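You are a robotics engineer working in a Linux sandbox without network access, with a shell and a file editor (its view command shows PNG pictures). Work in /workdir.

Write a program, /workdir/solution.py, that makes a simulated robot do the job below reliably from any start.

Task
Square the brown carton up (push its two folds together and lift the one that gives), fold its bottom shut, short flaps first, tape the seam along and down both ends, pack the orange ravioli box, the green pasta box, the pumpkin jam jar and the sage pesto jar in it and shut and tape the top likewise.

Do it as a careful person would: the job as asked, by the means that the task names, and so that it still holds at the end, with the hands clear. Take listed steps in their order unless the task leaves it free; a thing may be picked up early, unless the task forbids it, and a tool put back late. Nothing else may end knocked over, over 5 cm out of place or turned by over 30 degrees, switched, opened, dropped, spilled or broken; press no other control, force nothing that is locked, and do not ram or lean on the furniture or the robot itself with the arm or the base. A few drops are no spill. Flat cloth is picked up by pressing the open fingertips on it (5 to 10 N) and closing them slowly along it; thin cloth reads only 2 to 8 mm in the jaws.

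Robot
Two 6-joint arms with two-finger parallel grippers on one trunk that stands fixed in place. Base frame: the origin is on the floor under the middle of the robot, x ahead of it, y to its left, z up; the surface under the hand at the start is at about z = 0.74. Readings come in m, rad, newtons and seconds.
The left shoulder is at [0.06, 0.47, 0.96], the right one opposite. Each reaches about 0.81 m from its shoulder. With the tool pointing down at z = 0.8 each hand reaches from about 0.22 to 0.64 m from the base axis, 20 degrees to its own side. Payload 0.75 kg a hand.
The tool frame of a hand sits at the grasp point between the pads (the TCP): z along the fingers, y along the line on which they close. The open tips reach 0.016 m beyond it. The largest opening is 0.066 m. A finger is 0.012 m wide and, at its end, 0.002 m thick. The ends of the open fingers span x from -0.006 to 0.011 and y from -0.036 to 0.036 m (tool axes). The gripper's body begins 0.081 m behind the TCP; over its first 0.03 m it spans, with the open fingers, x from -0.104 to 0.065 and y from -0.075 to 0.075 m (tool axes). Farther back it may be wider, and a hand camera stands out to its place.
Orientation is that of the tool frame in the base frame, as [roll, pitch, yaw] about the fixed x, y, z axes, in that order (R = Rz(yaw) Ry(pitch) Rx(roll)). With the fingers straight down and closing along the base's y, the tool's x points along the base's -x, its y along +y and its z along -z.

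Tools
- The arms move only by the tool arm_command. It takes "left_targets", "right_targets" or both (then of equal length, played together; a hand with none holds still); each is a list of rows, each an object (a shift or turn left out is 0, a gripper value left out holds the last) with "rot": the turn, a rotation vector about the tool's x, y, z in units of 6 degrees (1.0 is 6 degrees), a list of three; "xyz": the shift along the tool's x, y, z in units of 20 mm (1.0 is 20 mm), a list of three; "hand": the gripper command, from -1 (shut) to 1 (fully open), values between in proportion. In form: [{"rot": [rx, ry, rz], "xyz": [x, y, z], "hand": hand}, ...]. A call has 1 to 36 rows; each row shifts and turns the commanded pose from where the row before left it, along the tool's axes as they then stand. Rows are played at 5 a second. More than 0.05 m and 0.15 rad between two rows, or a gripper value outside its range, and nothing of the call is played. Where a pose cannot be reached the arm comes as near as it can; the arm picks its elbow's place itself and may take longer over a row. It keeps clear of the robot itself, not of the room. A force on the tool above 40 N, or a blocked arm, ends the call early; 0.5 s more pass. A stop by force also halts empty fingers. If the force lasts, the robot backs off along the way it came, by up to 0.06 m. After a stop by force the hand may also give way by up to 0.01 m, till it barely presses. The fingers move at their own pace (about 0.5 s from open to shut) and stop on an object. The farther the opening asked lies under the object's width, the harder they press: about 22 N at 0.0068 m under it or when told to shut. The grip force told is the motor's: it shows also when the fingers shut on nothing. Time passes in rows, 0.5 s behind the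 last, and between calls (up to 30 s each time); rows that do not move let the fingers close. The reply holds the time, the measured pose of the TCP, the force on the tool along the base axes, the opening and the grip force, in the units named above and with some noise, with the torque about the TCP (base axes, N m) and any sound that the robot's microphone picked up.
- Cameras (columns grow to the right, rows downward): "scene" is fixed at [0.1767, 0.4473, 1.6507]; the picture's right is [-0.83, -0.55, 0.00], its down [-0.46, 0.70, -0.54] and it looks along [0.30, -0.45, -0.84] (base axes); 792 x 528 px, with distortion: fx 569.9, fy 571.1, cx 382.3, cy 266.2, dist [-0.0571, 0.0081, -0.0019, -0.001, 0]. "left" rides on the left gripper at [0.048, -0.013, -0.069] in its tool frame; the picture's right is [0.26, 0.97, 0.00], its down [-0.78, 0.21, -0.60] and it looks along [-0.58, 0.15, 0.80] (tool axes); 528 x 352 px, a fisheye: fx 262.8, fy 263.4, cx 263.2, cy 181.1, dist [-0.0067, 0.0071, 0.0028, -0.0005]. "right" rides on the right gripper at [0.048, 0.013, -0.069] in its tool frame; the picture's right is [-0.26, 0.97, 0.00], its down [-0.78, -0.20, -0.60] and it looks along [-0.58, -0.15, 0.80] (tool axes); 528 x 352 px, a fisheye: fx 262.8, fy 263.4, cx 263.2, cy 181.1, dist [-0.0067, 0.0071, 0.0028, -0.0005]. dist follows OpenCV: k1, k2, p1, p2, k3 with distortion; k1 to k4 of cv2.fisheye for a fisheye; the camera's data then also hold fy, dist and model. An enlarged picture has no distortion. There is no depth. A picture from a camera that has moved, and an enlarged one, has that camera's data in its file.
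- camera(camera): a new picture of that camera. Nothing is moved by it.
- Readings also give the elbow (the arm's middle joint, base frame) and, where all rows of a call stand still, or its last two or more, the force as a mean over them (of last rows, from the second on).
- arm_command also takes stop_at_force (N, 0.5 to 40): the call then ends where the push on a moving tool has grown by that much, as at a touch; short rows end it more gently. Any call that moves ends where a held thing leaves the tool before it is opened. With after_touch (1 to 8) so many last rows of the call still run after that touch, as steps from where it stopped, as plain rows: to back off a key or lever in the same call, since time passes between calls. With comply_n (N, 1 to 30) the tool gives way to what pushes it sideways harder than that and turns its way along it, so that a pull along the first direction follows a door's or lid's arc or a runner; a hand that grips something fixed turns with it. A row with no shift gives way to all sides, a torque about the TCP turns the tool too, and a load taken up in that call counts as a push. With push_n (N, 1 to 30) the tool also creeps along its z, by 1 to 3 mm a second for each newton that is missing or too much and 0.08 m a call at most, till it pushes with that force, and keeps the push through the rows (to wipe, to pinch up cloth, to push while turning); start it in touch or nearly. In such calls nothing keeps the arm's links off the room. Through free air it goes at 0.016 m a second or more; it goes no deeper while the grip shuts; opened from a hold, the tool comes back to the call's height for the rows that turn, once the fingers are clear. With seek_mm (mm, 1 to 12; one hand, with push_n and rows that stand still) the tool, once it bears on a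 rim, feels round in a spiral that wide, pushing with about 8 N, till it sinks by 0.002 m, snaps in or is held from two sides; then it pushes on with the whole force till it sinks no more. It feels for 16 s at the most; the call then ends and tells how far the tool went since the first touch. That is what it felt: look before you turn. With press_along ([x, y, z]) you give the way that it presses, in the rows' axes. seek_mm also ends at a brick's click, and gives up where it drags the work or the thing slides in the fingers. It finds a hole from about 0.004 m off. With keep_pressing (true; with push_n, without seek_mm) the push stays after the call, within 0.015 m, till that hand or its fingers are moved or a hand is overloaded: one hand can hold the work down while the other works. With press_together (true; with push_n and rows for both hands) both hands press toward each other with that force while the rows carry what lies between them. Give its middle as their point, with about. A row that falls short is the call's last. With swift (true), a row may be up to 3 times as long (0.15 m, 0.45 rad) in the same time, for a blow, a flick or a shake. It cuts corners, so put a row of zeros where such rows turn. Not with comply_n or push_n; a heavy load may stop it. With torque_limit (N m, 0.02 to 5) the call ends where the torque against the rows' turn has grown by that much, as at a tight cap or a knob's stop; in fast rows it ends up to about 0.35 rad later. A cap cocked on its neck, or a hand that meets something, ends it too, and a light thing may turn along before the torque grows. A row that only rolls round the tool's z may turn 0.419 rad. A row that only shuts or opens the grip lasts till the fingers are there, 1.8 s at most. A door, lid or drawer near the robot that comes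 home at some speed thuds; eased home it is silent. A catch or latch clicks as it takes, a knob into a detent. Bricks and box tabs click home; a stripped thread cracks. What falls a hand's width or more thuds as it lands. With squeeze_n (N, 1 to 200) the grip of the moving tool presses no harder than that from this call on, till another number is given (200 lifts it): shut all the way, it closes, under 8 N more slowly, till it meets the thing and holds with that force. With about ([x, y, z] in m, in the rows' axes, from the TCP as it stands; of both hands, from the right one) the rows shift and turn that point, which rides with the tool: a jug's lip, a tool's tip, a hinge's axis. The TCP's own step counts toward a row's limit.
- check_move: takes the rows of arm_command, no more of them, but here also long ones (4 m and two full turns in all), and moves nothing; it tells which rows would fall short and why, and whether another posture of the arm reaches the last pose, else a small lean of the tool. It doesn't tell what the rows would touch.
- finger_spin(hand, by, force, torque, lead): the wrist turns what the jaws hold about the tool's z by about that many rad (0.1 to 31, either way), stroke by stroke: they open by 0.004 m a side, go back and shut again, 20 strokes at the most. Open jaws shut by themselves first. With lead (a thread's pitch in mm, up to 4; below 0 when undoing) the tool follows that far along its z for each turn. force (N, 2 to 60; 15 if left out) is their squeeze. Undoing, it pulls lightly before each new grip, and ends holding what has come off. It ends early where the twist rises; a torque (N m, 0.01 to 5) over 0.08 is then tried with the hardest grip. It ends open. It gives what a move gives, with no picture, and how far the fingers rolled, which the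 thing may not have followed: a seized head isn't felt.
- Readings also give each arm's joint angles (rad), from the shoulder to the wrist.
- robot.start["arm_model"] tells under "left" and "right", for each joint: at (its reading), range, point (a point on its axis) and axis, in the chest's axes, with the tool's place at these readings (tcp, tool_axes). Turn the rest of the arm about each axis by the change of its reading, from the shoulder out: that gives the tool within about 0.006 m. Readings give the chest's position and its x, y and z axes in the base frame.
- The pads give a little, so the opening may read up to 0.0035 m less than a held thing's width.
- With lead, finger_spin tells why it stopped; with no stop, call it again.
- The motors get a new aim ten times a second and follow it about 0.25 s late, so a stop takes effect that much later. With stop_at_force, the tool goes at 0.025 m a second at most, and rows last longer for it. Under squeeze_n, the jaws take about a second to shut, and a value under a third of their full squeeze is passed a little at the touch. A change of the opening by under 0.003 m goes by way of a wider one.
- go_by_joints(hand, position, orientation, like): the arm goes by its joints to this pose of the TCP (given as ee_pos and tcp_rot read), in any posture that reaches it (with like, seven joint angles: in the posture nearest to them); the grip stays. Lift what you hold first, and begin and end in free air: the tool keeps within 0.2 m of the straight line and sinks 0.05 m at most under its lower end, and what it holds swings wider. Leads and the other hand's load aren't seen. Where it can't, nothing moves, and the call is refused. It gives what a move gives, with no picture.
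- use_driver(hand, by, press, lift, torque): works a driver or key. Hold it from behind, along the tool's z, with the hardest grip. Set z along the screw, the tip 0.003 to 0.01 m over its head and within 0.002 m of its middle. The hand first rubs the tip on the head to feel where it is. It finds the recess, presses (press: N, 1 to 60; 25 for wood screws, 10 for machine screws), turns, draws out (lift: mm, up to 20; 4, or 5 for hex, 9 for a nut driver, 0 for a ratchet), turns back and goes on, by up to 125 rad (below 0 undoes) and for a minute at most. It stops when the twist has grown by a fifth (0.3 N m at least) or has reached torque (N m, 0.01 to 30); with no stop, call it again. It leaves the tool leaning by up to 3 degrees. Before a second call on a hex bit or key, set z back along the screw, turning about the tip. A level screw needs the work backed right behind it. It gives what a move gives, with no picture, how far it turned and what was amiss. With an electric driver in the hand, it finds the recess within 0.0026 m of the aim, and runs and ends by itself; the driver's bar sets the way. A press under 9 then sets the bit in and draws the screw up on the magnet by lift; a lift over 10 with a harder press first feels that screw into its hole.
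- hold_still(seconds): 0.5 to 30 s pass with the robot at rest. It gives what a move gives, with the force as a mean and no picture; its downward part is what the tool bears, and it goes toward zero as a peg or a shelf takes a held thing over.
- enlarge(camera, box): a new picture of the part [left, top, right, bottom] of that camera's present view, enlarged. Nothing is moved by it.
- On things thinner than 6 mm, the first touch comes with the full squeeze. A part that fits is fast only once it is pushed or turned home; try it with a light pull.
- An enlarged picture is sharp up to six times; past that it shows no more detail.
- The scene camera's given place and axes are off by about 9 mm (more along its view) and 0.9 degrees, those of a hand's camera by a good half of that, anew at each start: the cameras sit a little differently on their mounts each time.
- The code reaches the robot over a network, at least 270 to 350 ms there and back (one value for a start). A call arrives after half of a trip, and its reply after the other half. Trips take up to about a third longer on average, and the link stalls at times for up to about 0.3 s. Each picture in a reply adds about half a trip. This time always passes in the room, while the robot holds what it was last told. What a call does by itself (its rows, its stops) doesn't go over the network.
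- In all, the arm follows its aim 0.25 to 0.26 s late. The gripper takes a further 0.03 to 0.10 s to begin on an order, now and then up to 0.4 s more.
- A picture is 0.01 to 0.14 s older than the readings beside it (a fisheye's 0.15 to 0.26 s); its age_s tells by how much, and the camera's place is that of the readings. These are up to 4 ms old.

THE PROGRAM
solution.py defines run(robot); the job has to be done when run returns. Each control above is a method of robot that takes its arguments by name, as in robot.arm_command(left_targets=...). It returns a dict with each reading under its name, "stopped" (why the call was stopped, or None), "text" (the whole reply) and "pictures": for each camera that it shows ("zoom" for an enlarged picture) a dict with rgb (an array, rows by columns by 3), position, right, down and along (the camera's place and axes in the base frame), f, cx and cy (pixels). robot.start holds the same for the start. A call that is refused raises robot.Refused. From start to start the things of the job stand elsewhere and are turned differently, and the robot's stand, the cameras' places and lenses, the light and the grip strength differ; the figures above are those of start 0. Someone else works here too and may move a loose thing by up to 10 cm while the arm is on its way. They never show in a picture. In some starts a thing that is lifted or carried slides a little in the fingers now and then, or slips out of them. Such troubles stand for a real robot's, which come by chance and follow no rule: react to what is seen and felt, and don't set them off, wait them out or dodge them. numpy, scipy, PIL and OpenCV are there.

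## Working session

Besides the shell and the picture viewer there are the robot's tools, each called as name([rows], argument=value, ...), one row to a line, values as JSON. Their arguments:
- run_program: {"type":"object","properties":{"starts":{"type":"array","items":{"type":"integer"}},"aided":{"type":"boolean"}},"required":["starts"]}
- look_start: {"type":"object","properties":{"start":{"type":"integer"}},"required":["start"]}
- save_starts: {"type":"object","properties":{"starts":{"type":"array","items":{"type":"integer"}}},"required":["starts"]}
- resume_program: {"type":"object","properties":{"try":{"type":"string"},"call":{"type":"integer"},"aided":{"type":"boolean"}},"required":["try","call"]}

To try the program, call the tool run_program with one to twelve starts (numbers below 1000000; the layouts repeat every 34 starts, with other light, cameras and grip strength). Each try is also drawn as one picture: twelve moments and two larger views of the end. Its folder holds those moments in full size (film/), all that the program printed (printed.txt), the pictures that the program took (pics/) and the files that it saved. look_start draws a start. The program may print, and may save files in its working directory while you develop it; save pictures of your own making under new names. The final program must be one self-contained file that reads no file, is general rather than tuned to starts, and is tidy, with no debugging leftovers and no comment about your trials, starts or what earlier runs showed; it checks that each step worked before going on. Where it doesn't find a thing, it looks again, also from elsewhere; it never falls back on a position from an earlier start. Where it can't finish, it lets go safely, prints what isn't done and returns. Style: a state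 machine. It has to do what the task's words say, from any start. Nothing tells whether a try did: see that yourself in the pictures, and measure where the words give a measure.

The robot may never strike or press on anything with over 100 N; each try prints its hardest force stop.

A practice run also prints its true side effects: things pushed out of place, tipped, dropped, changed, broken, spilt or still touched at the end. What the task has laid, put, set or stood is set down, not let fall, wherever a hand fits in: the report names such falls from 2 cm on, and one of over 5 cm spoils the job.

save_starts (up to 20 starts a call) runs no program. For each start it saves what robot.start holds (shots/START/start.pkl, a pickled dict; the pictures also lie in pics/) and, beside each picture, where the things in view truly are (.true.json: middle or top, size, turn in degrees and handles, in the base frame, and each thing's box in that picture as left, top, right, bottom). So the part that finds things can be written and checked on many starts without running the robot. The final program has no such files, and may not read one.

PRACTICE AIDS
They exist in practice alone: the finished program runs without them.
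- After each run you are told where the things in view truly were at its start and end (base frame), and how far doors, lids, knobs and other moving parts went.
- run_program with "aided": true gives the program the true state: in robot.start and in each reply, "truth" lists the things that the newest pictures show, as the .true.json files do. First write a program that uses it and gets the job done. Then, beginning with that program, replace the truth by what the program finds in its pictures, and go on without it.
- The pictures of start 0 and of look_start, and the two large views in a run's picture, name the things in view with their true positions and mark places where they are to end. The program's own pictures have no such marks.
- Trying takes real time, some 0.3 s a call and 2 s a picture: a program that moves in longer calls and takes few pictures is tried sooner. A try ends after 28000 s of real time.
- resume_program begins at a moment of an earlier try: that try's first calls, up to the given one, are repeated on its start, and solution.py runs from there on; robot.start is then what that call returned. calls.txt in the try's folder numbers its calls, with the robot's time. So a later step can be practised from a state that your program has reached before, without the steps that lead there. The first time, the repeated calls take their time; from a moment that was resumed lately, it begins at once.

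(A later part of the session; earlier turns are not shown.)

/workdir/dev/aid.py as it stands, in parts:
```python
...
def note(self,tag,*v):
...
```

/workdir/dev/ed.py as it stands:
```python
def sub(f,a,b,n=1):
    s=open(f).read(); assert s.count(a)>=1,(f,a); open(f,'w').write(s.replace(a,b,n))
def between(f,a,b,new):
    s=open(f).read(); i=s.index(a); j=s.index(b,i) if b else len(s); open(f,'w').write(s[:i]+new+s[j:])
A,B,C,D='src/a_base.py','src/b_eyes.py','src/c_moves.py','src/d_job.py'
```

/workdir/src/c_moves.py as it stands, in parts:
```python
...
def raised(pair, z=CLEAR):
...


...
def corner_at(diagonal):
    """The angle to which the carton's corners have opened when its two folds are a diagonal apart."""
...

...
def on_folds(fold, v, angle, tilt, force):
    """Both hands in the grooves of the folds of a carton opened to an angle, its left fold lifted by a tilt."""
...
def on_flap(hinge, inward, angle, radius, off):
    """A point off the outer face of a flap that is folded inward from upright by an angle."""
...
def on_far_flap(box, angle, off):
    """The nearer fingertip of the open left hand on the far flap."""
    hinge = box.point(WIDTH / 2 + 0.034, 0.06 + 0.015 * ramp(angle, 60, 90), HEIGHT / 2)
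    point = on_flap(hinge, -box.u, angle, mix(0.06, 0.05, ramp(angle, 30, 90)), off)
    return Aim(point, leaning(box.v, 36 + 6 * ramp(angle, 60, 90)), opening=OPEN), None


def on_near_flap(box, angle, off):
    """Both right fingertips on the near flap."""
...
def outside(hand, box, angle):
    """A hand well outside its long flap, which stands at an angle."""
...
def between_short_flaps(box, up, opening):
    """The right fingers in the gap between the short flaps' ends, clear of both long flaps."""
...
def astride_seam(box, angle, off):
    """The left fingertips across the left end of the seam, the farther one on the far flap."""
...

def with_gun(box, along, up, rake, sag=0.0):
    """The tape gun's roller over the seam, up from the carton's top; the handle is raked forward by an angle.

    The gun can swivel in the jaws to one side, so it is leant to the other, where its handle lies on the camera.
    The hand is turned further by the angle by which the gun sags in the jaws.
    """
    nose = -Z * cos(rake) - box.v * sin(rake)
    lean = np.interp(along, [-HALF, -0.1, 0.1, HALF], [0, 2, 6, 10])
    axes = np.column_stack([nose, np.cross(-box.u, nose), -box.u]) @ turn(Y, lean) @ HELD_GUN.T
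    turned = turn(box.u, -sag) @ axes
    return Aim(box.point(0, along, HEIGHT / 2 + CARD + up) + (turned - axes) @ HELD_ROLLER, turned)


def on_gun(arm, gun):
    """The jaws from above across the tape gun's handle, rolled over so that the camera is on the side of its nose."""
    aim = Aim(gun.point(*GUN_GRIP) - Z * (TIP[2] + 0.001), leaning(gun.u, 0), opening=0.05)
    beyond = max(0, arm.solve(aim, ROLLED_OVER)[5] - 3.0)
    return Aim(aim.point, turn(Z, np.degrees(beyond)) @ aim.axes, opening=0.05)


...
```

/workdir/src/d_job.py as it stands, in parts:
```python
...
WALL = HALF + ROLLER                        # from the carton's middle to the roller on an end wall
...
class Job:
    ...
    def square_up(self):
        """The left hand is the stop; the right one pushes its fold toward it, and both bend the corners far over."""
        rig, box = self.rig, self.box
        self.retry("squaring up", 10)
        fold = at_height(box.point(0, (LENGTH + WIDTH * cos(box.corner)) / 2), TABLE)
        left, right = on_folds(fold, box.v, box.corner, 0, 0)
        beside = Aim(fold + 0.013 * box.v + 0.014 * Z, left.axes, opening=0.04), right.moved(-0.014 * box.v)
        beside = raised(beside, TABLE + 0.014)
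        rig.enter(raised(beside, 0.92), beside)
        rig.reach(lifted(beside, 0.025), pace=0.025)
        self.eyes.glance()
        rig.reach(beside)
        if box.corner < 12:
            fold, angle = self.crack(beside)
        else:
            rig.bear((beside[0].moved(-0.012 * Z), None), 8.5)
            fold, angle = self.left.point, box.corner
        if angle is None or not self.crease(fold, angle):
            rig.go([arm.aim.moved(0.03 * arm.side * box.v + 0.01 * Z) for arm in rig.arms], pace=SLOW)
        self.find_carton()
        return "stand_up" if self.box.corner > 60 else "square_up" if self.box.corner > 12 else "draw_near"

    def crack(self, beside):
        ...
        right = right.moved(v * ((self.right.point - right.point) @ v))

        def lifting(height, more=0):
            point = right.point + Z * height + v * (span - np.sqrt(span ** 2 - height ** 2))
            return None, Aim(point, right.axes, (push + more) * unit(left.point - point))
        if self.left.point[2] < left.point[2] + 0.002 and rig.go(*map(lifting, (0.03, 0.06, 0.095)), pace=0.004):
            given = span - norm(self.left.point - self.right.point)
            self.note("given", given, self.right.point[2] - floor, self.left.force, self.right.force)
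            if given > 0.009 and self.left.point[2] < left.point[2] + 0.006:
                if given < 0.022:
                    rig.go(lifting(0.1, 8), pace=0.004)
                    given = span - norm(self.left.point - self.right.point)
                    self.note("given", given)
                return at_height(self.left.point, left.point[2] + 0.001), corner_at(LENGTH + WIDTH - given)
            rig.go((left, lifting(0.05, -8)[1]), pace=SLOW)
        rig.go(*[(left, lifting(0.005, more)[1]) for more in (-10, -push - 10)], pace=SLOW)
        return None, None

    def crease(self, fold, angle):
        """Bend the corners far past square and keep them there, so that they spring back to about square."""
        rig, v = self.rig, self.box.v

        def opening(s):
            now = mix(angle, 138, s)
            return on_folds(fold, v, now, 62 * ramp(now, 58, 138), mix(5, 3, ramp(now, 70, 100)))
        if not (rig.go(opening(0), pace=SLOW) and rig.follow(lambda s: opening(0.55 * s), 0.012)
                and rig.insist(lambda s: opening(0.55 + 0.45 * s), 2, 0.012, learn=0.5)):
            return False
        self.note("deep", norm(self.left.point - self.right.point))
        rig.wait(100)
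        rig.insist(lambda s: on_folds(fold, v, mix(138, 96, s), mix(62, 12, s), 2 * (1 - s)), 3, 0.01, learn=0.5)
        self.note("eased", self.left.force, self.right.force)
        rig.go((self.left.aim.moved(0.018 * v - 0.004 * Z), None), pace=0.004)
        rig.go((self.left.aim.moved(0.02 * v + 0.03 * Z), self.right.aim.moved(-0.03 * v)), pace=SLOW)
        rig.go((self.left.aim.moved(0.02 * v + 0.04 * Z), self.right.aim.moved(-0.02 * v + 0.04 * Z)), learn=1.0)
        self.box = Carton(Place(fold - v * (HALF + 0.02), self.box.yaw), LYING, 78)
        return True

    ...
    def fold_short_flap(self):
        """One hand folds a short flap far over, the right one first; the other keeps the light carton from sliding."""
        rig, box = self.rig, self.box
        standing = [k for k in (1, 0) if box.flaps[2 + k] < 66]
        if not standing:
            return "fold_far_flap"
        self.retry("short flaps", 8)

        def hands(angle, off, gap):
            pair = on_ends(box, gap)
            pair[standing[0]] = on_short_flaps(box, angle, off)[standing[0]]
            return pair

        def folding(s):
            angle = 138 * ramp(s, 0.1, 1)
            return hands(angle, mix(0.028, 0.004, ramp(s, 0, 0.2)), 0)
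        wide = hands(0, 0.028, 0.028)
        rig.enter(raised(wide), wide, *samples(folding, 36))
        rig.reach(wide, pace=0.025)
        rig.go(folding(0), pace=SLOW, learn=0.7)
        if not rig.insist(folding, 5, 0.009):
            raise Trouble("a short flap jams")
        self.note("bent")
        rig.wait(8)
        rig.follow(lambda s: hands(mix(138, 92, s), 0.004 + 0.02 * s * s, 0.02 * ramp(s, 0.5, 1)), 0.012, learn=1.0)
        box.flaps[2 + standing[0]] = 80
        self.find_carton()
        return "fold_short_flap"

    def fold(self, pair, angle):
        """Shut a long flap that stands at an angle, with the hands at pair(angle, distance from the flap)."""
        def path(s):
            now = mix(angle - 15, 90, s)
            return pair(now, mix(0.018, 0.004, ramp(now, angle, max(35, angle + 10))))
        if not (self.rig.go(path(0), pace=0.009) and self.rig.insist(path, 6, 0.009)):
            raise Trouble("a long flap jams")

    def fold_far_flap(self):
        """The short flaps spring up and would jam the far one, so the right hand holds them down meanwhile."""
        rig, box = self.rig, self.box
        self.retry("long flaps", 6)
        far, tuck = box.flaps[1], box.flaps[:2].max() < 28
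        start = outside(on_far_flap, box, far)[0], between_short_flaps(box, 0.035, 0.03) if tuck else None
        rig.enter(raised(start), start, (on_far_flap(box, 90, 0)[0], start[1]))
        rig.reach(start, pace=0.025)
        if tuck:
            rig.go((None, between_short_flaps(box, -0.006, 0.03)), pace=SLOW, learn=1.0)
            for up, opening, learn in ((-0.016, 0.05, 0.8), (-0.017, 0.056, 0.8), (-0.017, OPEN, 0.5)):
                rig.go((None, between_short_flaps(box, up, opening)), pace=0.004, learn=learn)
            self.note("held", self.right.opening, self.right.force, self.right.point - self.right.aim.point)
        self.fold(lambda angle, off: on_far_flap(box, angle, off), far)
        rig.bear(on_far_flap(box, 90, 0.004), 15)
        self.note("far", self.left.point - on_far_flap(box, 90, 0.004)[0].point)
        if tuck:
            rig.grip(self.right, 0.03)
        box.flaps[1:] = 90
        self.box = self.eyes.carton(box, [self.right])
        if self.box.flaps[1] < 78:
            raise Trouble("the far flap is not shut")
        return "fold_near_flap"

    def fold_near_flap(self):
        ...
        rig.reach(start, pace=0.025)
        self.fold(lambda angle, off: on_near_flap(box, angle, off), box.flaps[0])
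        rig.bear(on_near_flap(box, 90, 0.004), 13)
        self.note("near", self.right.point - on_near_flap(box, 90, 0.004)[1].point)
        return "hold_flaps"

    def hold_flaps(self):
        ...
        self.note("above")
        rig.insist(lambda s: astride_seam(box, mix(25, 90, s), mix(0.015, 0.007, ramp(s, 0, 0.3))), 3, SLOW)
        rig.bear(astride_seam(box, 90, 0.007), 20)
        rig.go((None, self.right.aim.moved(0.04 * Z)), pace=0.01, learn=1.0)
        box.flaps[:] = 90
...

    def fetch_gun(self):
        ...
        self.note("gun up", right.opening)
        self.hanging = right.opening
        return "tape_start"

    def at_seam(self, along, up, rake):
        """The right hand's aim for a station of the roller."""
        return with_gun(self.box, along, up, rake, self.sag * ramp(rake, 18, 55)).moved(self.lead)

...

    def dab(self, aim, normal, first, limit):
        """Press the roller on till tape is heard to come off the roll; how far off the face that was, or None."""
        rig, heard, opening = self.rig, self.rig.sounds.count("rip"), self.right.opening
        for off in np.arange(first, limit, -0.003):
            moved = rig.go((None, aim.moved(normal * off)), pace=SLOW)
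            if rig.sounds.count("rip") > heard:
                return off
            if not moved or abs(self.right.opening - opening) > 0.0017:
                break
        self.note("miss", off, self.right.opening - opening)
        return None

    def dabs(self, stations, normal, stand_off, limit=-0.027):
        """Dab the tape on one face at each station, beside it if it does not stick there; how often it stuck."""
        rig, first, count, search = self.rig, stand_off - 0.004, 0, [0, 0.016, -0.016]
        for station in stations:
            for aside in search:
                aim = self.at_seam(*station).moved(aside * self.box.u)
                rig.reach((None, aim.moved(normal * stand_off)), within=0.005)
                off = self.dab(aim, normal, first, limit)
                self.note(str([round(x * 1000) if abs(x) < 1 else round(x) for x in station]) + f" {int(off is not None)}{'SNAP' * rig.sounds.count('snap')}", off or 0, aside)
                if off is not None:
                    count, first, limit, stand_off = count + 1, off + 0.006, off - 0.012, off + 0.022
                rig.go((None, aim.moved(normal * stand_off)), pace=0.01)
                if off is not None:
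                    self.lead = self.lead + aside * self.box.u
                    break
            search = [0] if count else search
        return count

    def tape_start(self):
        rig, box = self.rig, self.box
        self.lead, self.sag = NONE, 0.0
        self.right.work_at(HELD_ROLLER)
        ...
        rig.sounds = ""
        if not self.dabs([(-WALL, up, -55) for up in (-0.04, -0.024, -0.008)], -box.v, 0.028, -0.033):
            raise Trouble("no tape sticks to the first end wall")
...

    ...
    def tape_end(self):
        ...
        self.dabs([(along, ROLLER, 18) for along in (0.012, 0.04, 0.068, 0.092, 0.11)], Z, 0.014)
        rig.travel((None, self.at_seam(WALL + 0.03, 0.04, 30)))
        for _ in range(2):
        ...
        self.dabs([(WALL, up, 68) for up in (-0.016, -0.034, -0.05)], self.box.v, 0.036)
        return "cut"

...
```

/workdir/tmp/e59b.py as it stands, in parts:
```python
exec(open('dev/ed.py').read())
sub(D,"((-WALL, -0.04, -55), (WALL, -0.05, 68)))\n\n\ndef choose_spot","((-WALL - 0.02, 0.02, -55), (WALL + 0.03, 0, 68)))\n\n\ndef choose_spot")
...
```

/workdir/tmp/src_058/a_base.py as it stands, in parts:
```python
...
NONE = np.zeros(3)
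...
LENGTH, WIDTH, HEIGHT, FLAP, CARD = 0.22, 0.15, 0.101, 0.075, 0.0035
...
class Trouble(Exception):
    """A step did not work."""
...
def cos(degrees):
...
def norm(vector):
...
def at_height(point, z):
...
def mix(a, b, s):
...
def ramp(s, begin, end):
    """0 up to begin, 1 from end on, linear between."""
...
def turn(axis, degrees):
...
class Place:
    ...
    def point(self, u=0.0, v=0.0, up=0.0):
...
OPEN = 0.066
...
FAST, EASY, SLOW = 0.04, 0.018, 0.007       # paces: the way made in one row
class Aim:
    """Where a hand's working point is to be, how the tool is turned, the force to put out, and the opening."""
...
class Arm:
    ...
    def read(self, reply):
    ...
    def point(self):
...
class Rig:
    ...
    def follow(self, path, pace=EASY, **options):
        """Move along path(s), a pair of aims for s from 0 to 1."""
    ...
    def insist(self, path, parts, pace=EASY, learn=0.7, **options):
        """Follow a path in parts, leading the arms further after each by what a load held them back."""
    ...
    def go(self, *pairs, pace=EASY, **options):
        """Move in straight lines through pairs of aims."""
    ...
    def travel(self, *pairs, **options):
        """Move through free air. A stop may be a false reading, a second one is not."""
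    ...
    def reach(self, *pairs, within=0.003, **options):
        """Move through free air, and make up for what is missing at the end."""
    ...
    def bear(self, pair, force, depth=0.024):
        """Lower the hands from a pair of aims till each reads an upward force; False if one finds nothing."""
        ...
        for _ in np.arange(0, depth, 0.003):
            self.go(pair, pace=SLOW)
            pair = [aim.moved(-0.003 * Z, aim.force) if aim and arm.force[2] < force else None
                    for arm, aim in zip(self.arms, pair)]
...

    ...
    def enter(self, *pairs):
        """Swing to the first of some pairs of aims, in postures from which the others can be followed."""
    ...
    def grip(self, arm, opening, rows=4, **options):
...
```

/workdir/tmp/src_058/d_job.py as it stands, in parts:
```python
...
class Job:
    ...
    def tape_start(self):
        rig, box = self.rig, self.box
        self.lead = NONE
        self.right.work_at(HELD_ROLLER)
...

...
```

```bash
cd /workdir && cat > tmp/e60.py <<'EOF'
exec(open('dev/ed.py').read())
# bear: a stop is a touch
sub(A,'''            self.go(pair, pace=SLOW)
            pair = [aim.moved(-0.003''','''            if not self.go(pair, pace=SLOW):
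                return True
            pair = [aim.moved(-0.003''')
# crack
between(D,"            if given > 0.009 and self.left","            rig.go((left, lifting(0.05, -8)",'''            if 0.004 < given < 0.022:
                rig.go(lifting(0.1, 8), pace=0.004)
                given = span - norm(self.left.point - self.right.point)
                self.note("given", given)
            if given > 0.011 and self.left.point[2] < left.point[2] + 0.006:
                return at_height(self.left.point, left.point[2] + 0.001), corner_at(LENGTH + WIDTH - given)
''')
# crease release
sub(D,"        rig.insist(lambda s: on_folds(fold, v, mix(138, 96, s), mix(62, 12, s), 2 * (1 - s)), 3, 0.01, learn=0.5)\n",
'''        rig.insist(easing, 3, 0.01, learn=0.5)
''')
sub(D,'''        if not (rig.go(opening(0), pace=SLOW)''','''
        def easing(s):
            left, right = on_folds(fold, v, mix(138, 96, s), mix(62, 12, s), 2 * (1 - s))
            return left, right.moved(Z * 0.014 * ramp(s, 0.3, 1), right.force)
        if not (rig.go(opening(0), pace=SLOW)''')
sub(D,"self.right.aim.moved(-0.03 * v)), pace=SLOW)","self.right.aim.moved(-0.03 * v + 0.01 * Z)), pace=SLOW)")
sub(D,'"stand_up" if self.box.corner > 60','"stand_up" if self.box.corner > 67')
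sub(D,"if box.flaps[2 + k] < 66]","if box.flaps[2 + k] < 64]")
between(D,"    def fold(self, pair, angle):","    def fold_far_flap(",'''    def fold(self, pair, angle, force):
        """Shut a long flap that stands at an angle, with a hand at pair(angle, distance from the flap), and bear on it."""
        def path(s):
            now = mix(angle - 15, 80, s)
            return pair(now, mix(0.018, 0.004, ramp(now, angle, max(35, angle + 10))))
        rig = self.rig
        rig.go(path(0), pace=0.009)
        for part in range(5):
            moved = rig.follow(lambda s: path((part + s) / 5), 0.009, learn=0.6)
            self.note("fold", *[arm.force for arm in rig.arms])
            if not moved or max(norm(arm.point - arm.aim.point) for arm in rig.arms) > 0.019:
                raise Trouble("a long flap jams")
        rig.bear(pair(90, 0.01), force, 0.03)

''')
between(D,"        start = outside(on_far_flap, box, far)[0]","        self.note(\"far\"",'''        edge = FLAP * cos(box.flaps[2:].min()) - CARD
        start = outside(on_far_flap, box, far)[0], between_short_flaps(box, edge + 0.02, 0.035) if tuck else None
        rig.enter(raised(start), start, (on_far_flap(box, 90, 0)[0], start[1]))
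        rig.reach(start, pace=0.025)
        if tuck:
            rig.go((None, between_short_flaps(box, edge - 0.013, 0.035)), pace=SLOW, learn=1.0)
            rig.grip(self.right, OPEN)
            self.note("clamped", self.right.opening, self.right.force, self.right.point - box.point(up=HEIGHT / 2))
            for up in np.linspace(edge - 0.013, -0.023, 5)[1:]:
                rig.go((None, between_short_flaps(box, up, OPEN)), pace=0.004, learn=0.6)
                self.note("held", self.right.opening, self.right.force, self.right.point - box.point(up=HEIGHT / 2))
                if self.right.force[2] > 25:
                    break
        self.fold(lambda angle, off: on_far_flap(box, angle, off), far, 15)
''')
sub(D,'''        self.fold(lambda angle, off: on_near_flap(box, angle, off), box.flaps[0])
        rig.bear(on_near_flap(box, 90, 0.004), 13)
''','''        self.fold(lambda angle, off: on_near_flap(box, angle, off), box.flaps[0], 13)
''')
sub(C,"point = on_flap(hinge, -box.u, angle, mix(0.06, 0.05, ramp(angle, 30, 90)), off)","point = on_flap(hinge, -box.u, angle, mix(0.054, 0.046, ramp(angle, 30, 90)), off)")
sub(D,'''mix(25, 90, s), mix(0.015, 0.007, ramp(s, 0, 0.3))), 3, SLOW)
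        rig.bear(astride_seam(box, 90, 0.007), 20)''','''mix(25, 83, s), mix(0.015, 0.007, ramp(s, 0, 0.3))), 3, SLOW)
        rig.bear(astride_seam(box, 90, 0.011), 20, 0.03)''')
between(D,"    def dab(self","    def tape_start(",'''    def dab(self, aim, normal, first, limit):
        """Press the roller on till tape is heard to come off the roll; how far off the face that was, or None."""
        rig, heard, opening = self.rig, self.rig.sounds.count("rip"), self.right.opening
        for off in np.arange(first, limit, -0.003):
            moved = rig.go((None, aim.moved(normal * off, -normal)), pace=SLOW, learn=0.5)
            if rig.sounds.count("rip") > heard:
                return off
            if not moved or self.right.opening > opening + 0.0017 or self.right.force @ normal > 24 - 11 * normal[2]:
                break
        self.note("miss", off, self.right.opening - opening)
        return None

    def dabs(self, stations, normal, stand_off, search=(0,)):
        """Dab the tape on one face at each station, the first time also beside it if need be; how often it stuck."""
        rig, first, limit, count = self.rig, stand_off - 0.004, -0.033, 0
        for station in stations:
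            for aside in search[:1 if count else None]:
                aim = self.at_seam(*station).moved(aside * self.box.u)
                rig.reach((None, aim.moved(normal * stand_off)), within=0.004)
                off = self.dab(aim, normal, first, limit)
                self.note(str([round(x * 1000) if abs(x) < 1 else round(x) for x in station]) + f" {int(off is not None)}{'SNAP' * rig.sounds.count('snap')}", off or 0, aside)
                if off is not None:
                    count, first, limit, stand_off = count + 1, off + 0.009, off - 0.012, off + 0.022
                rig.go((None, aim.moved(normal * stand_off)), pace=0.01, learn=1.0)
                if off is not None:
                    self.lead = self.lead + aside * self.box.u
                    break
        return count

''')
sub(D,"for up in (-0.04, -0.024, -0.008)], -box.v, 0.028, -0.033)","for up in (-0.042, -0.025, -0.009)], -box.v, 0.028, (0, 0.015, -0.015))")
sub(D,"return with_gun(self.box, along, up, rake, self.sag * ramp(rake, 18, 55)).moved(self.lead)","return with_gun(self.box, along, up, rake).moved(self.lead + self.box.u * 0.011 * ramp(along, 0.04, WALL))")
sub(D,"self.lead, self.sag = NONE, 0.0","self.lead = NONE")
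between(D,"        rig.travel((None, self.at_seam(WALL + 0.03, 0.04, 30)))","        return \"cut\"",'''        rig.travel((None, self.at_seam(WALL + 0.03, 0.04, 30)), (None, self.at_seam(WALL + 0.04, 0.012, 68)), learn=1.0)
        self.dabs([(WALL, up, 68) for up in (-0.01, -0.027, -0.044)], self.box.v, 0.036, (0, 0.015, -0.015))
''')
sub(D,"        self.hanging = right.opening\n","")
sub(C,"def with_gun(box, along, up, rake, sag=0.0):","def with_gun(box, along, up, rake):")
sub(C,"    The hand is turned further by the angle by which the gun sags in the jaws.\n","")
between(C,"    turned = turn(box.u, -sag)","\n\ndef on_gun(","    return Aim(box.point(0, along, HEIGHT / 2 + CARD + up), axes)\n")
EOF
python3 tmp/e60.py && ./mk -t -s next_good && timeout 100 python3 dev/fake.py 0 | tail -3
```

```text
FAKE 0 left flip 764 [ 0.84  0.5   1.86 -1.07 -0.63  2.3 ]
FAKE 0 left flip 774 [ 1.17  0.31  1.2  -0.02  1.18  0.05]
FAKE 0 done 1330 s 787 calls == spread_flap done [847] 1330s  lw=2 | [ 490 -212  746] -7 
```

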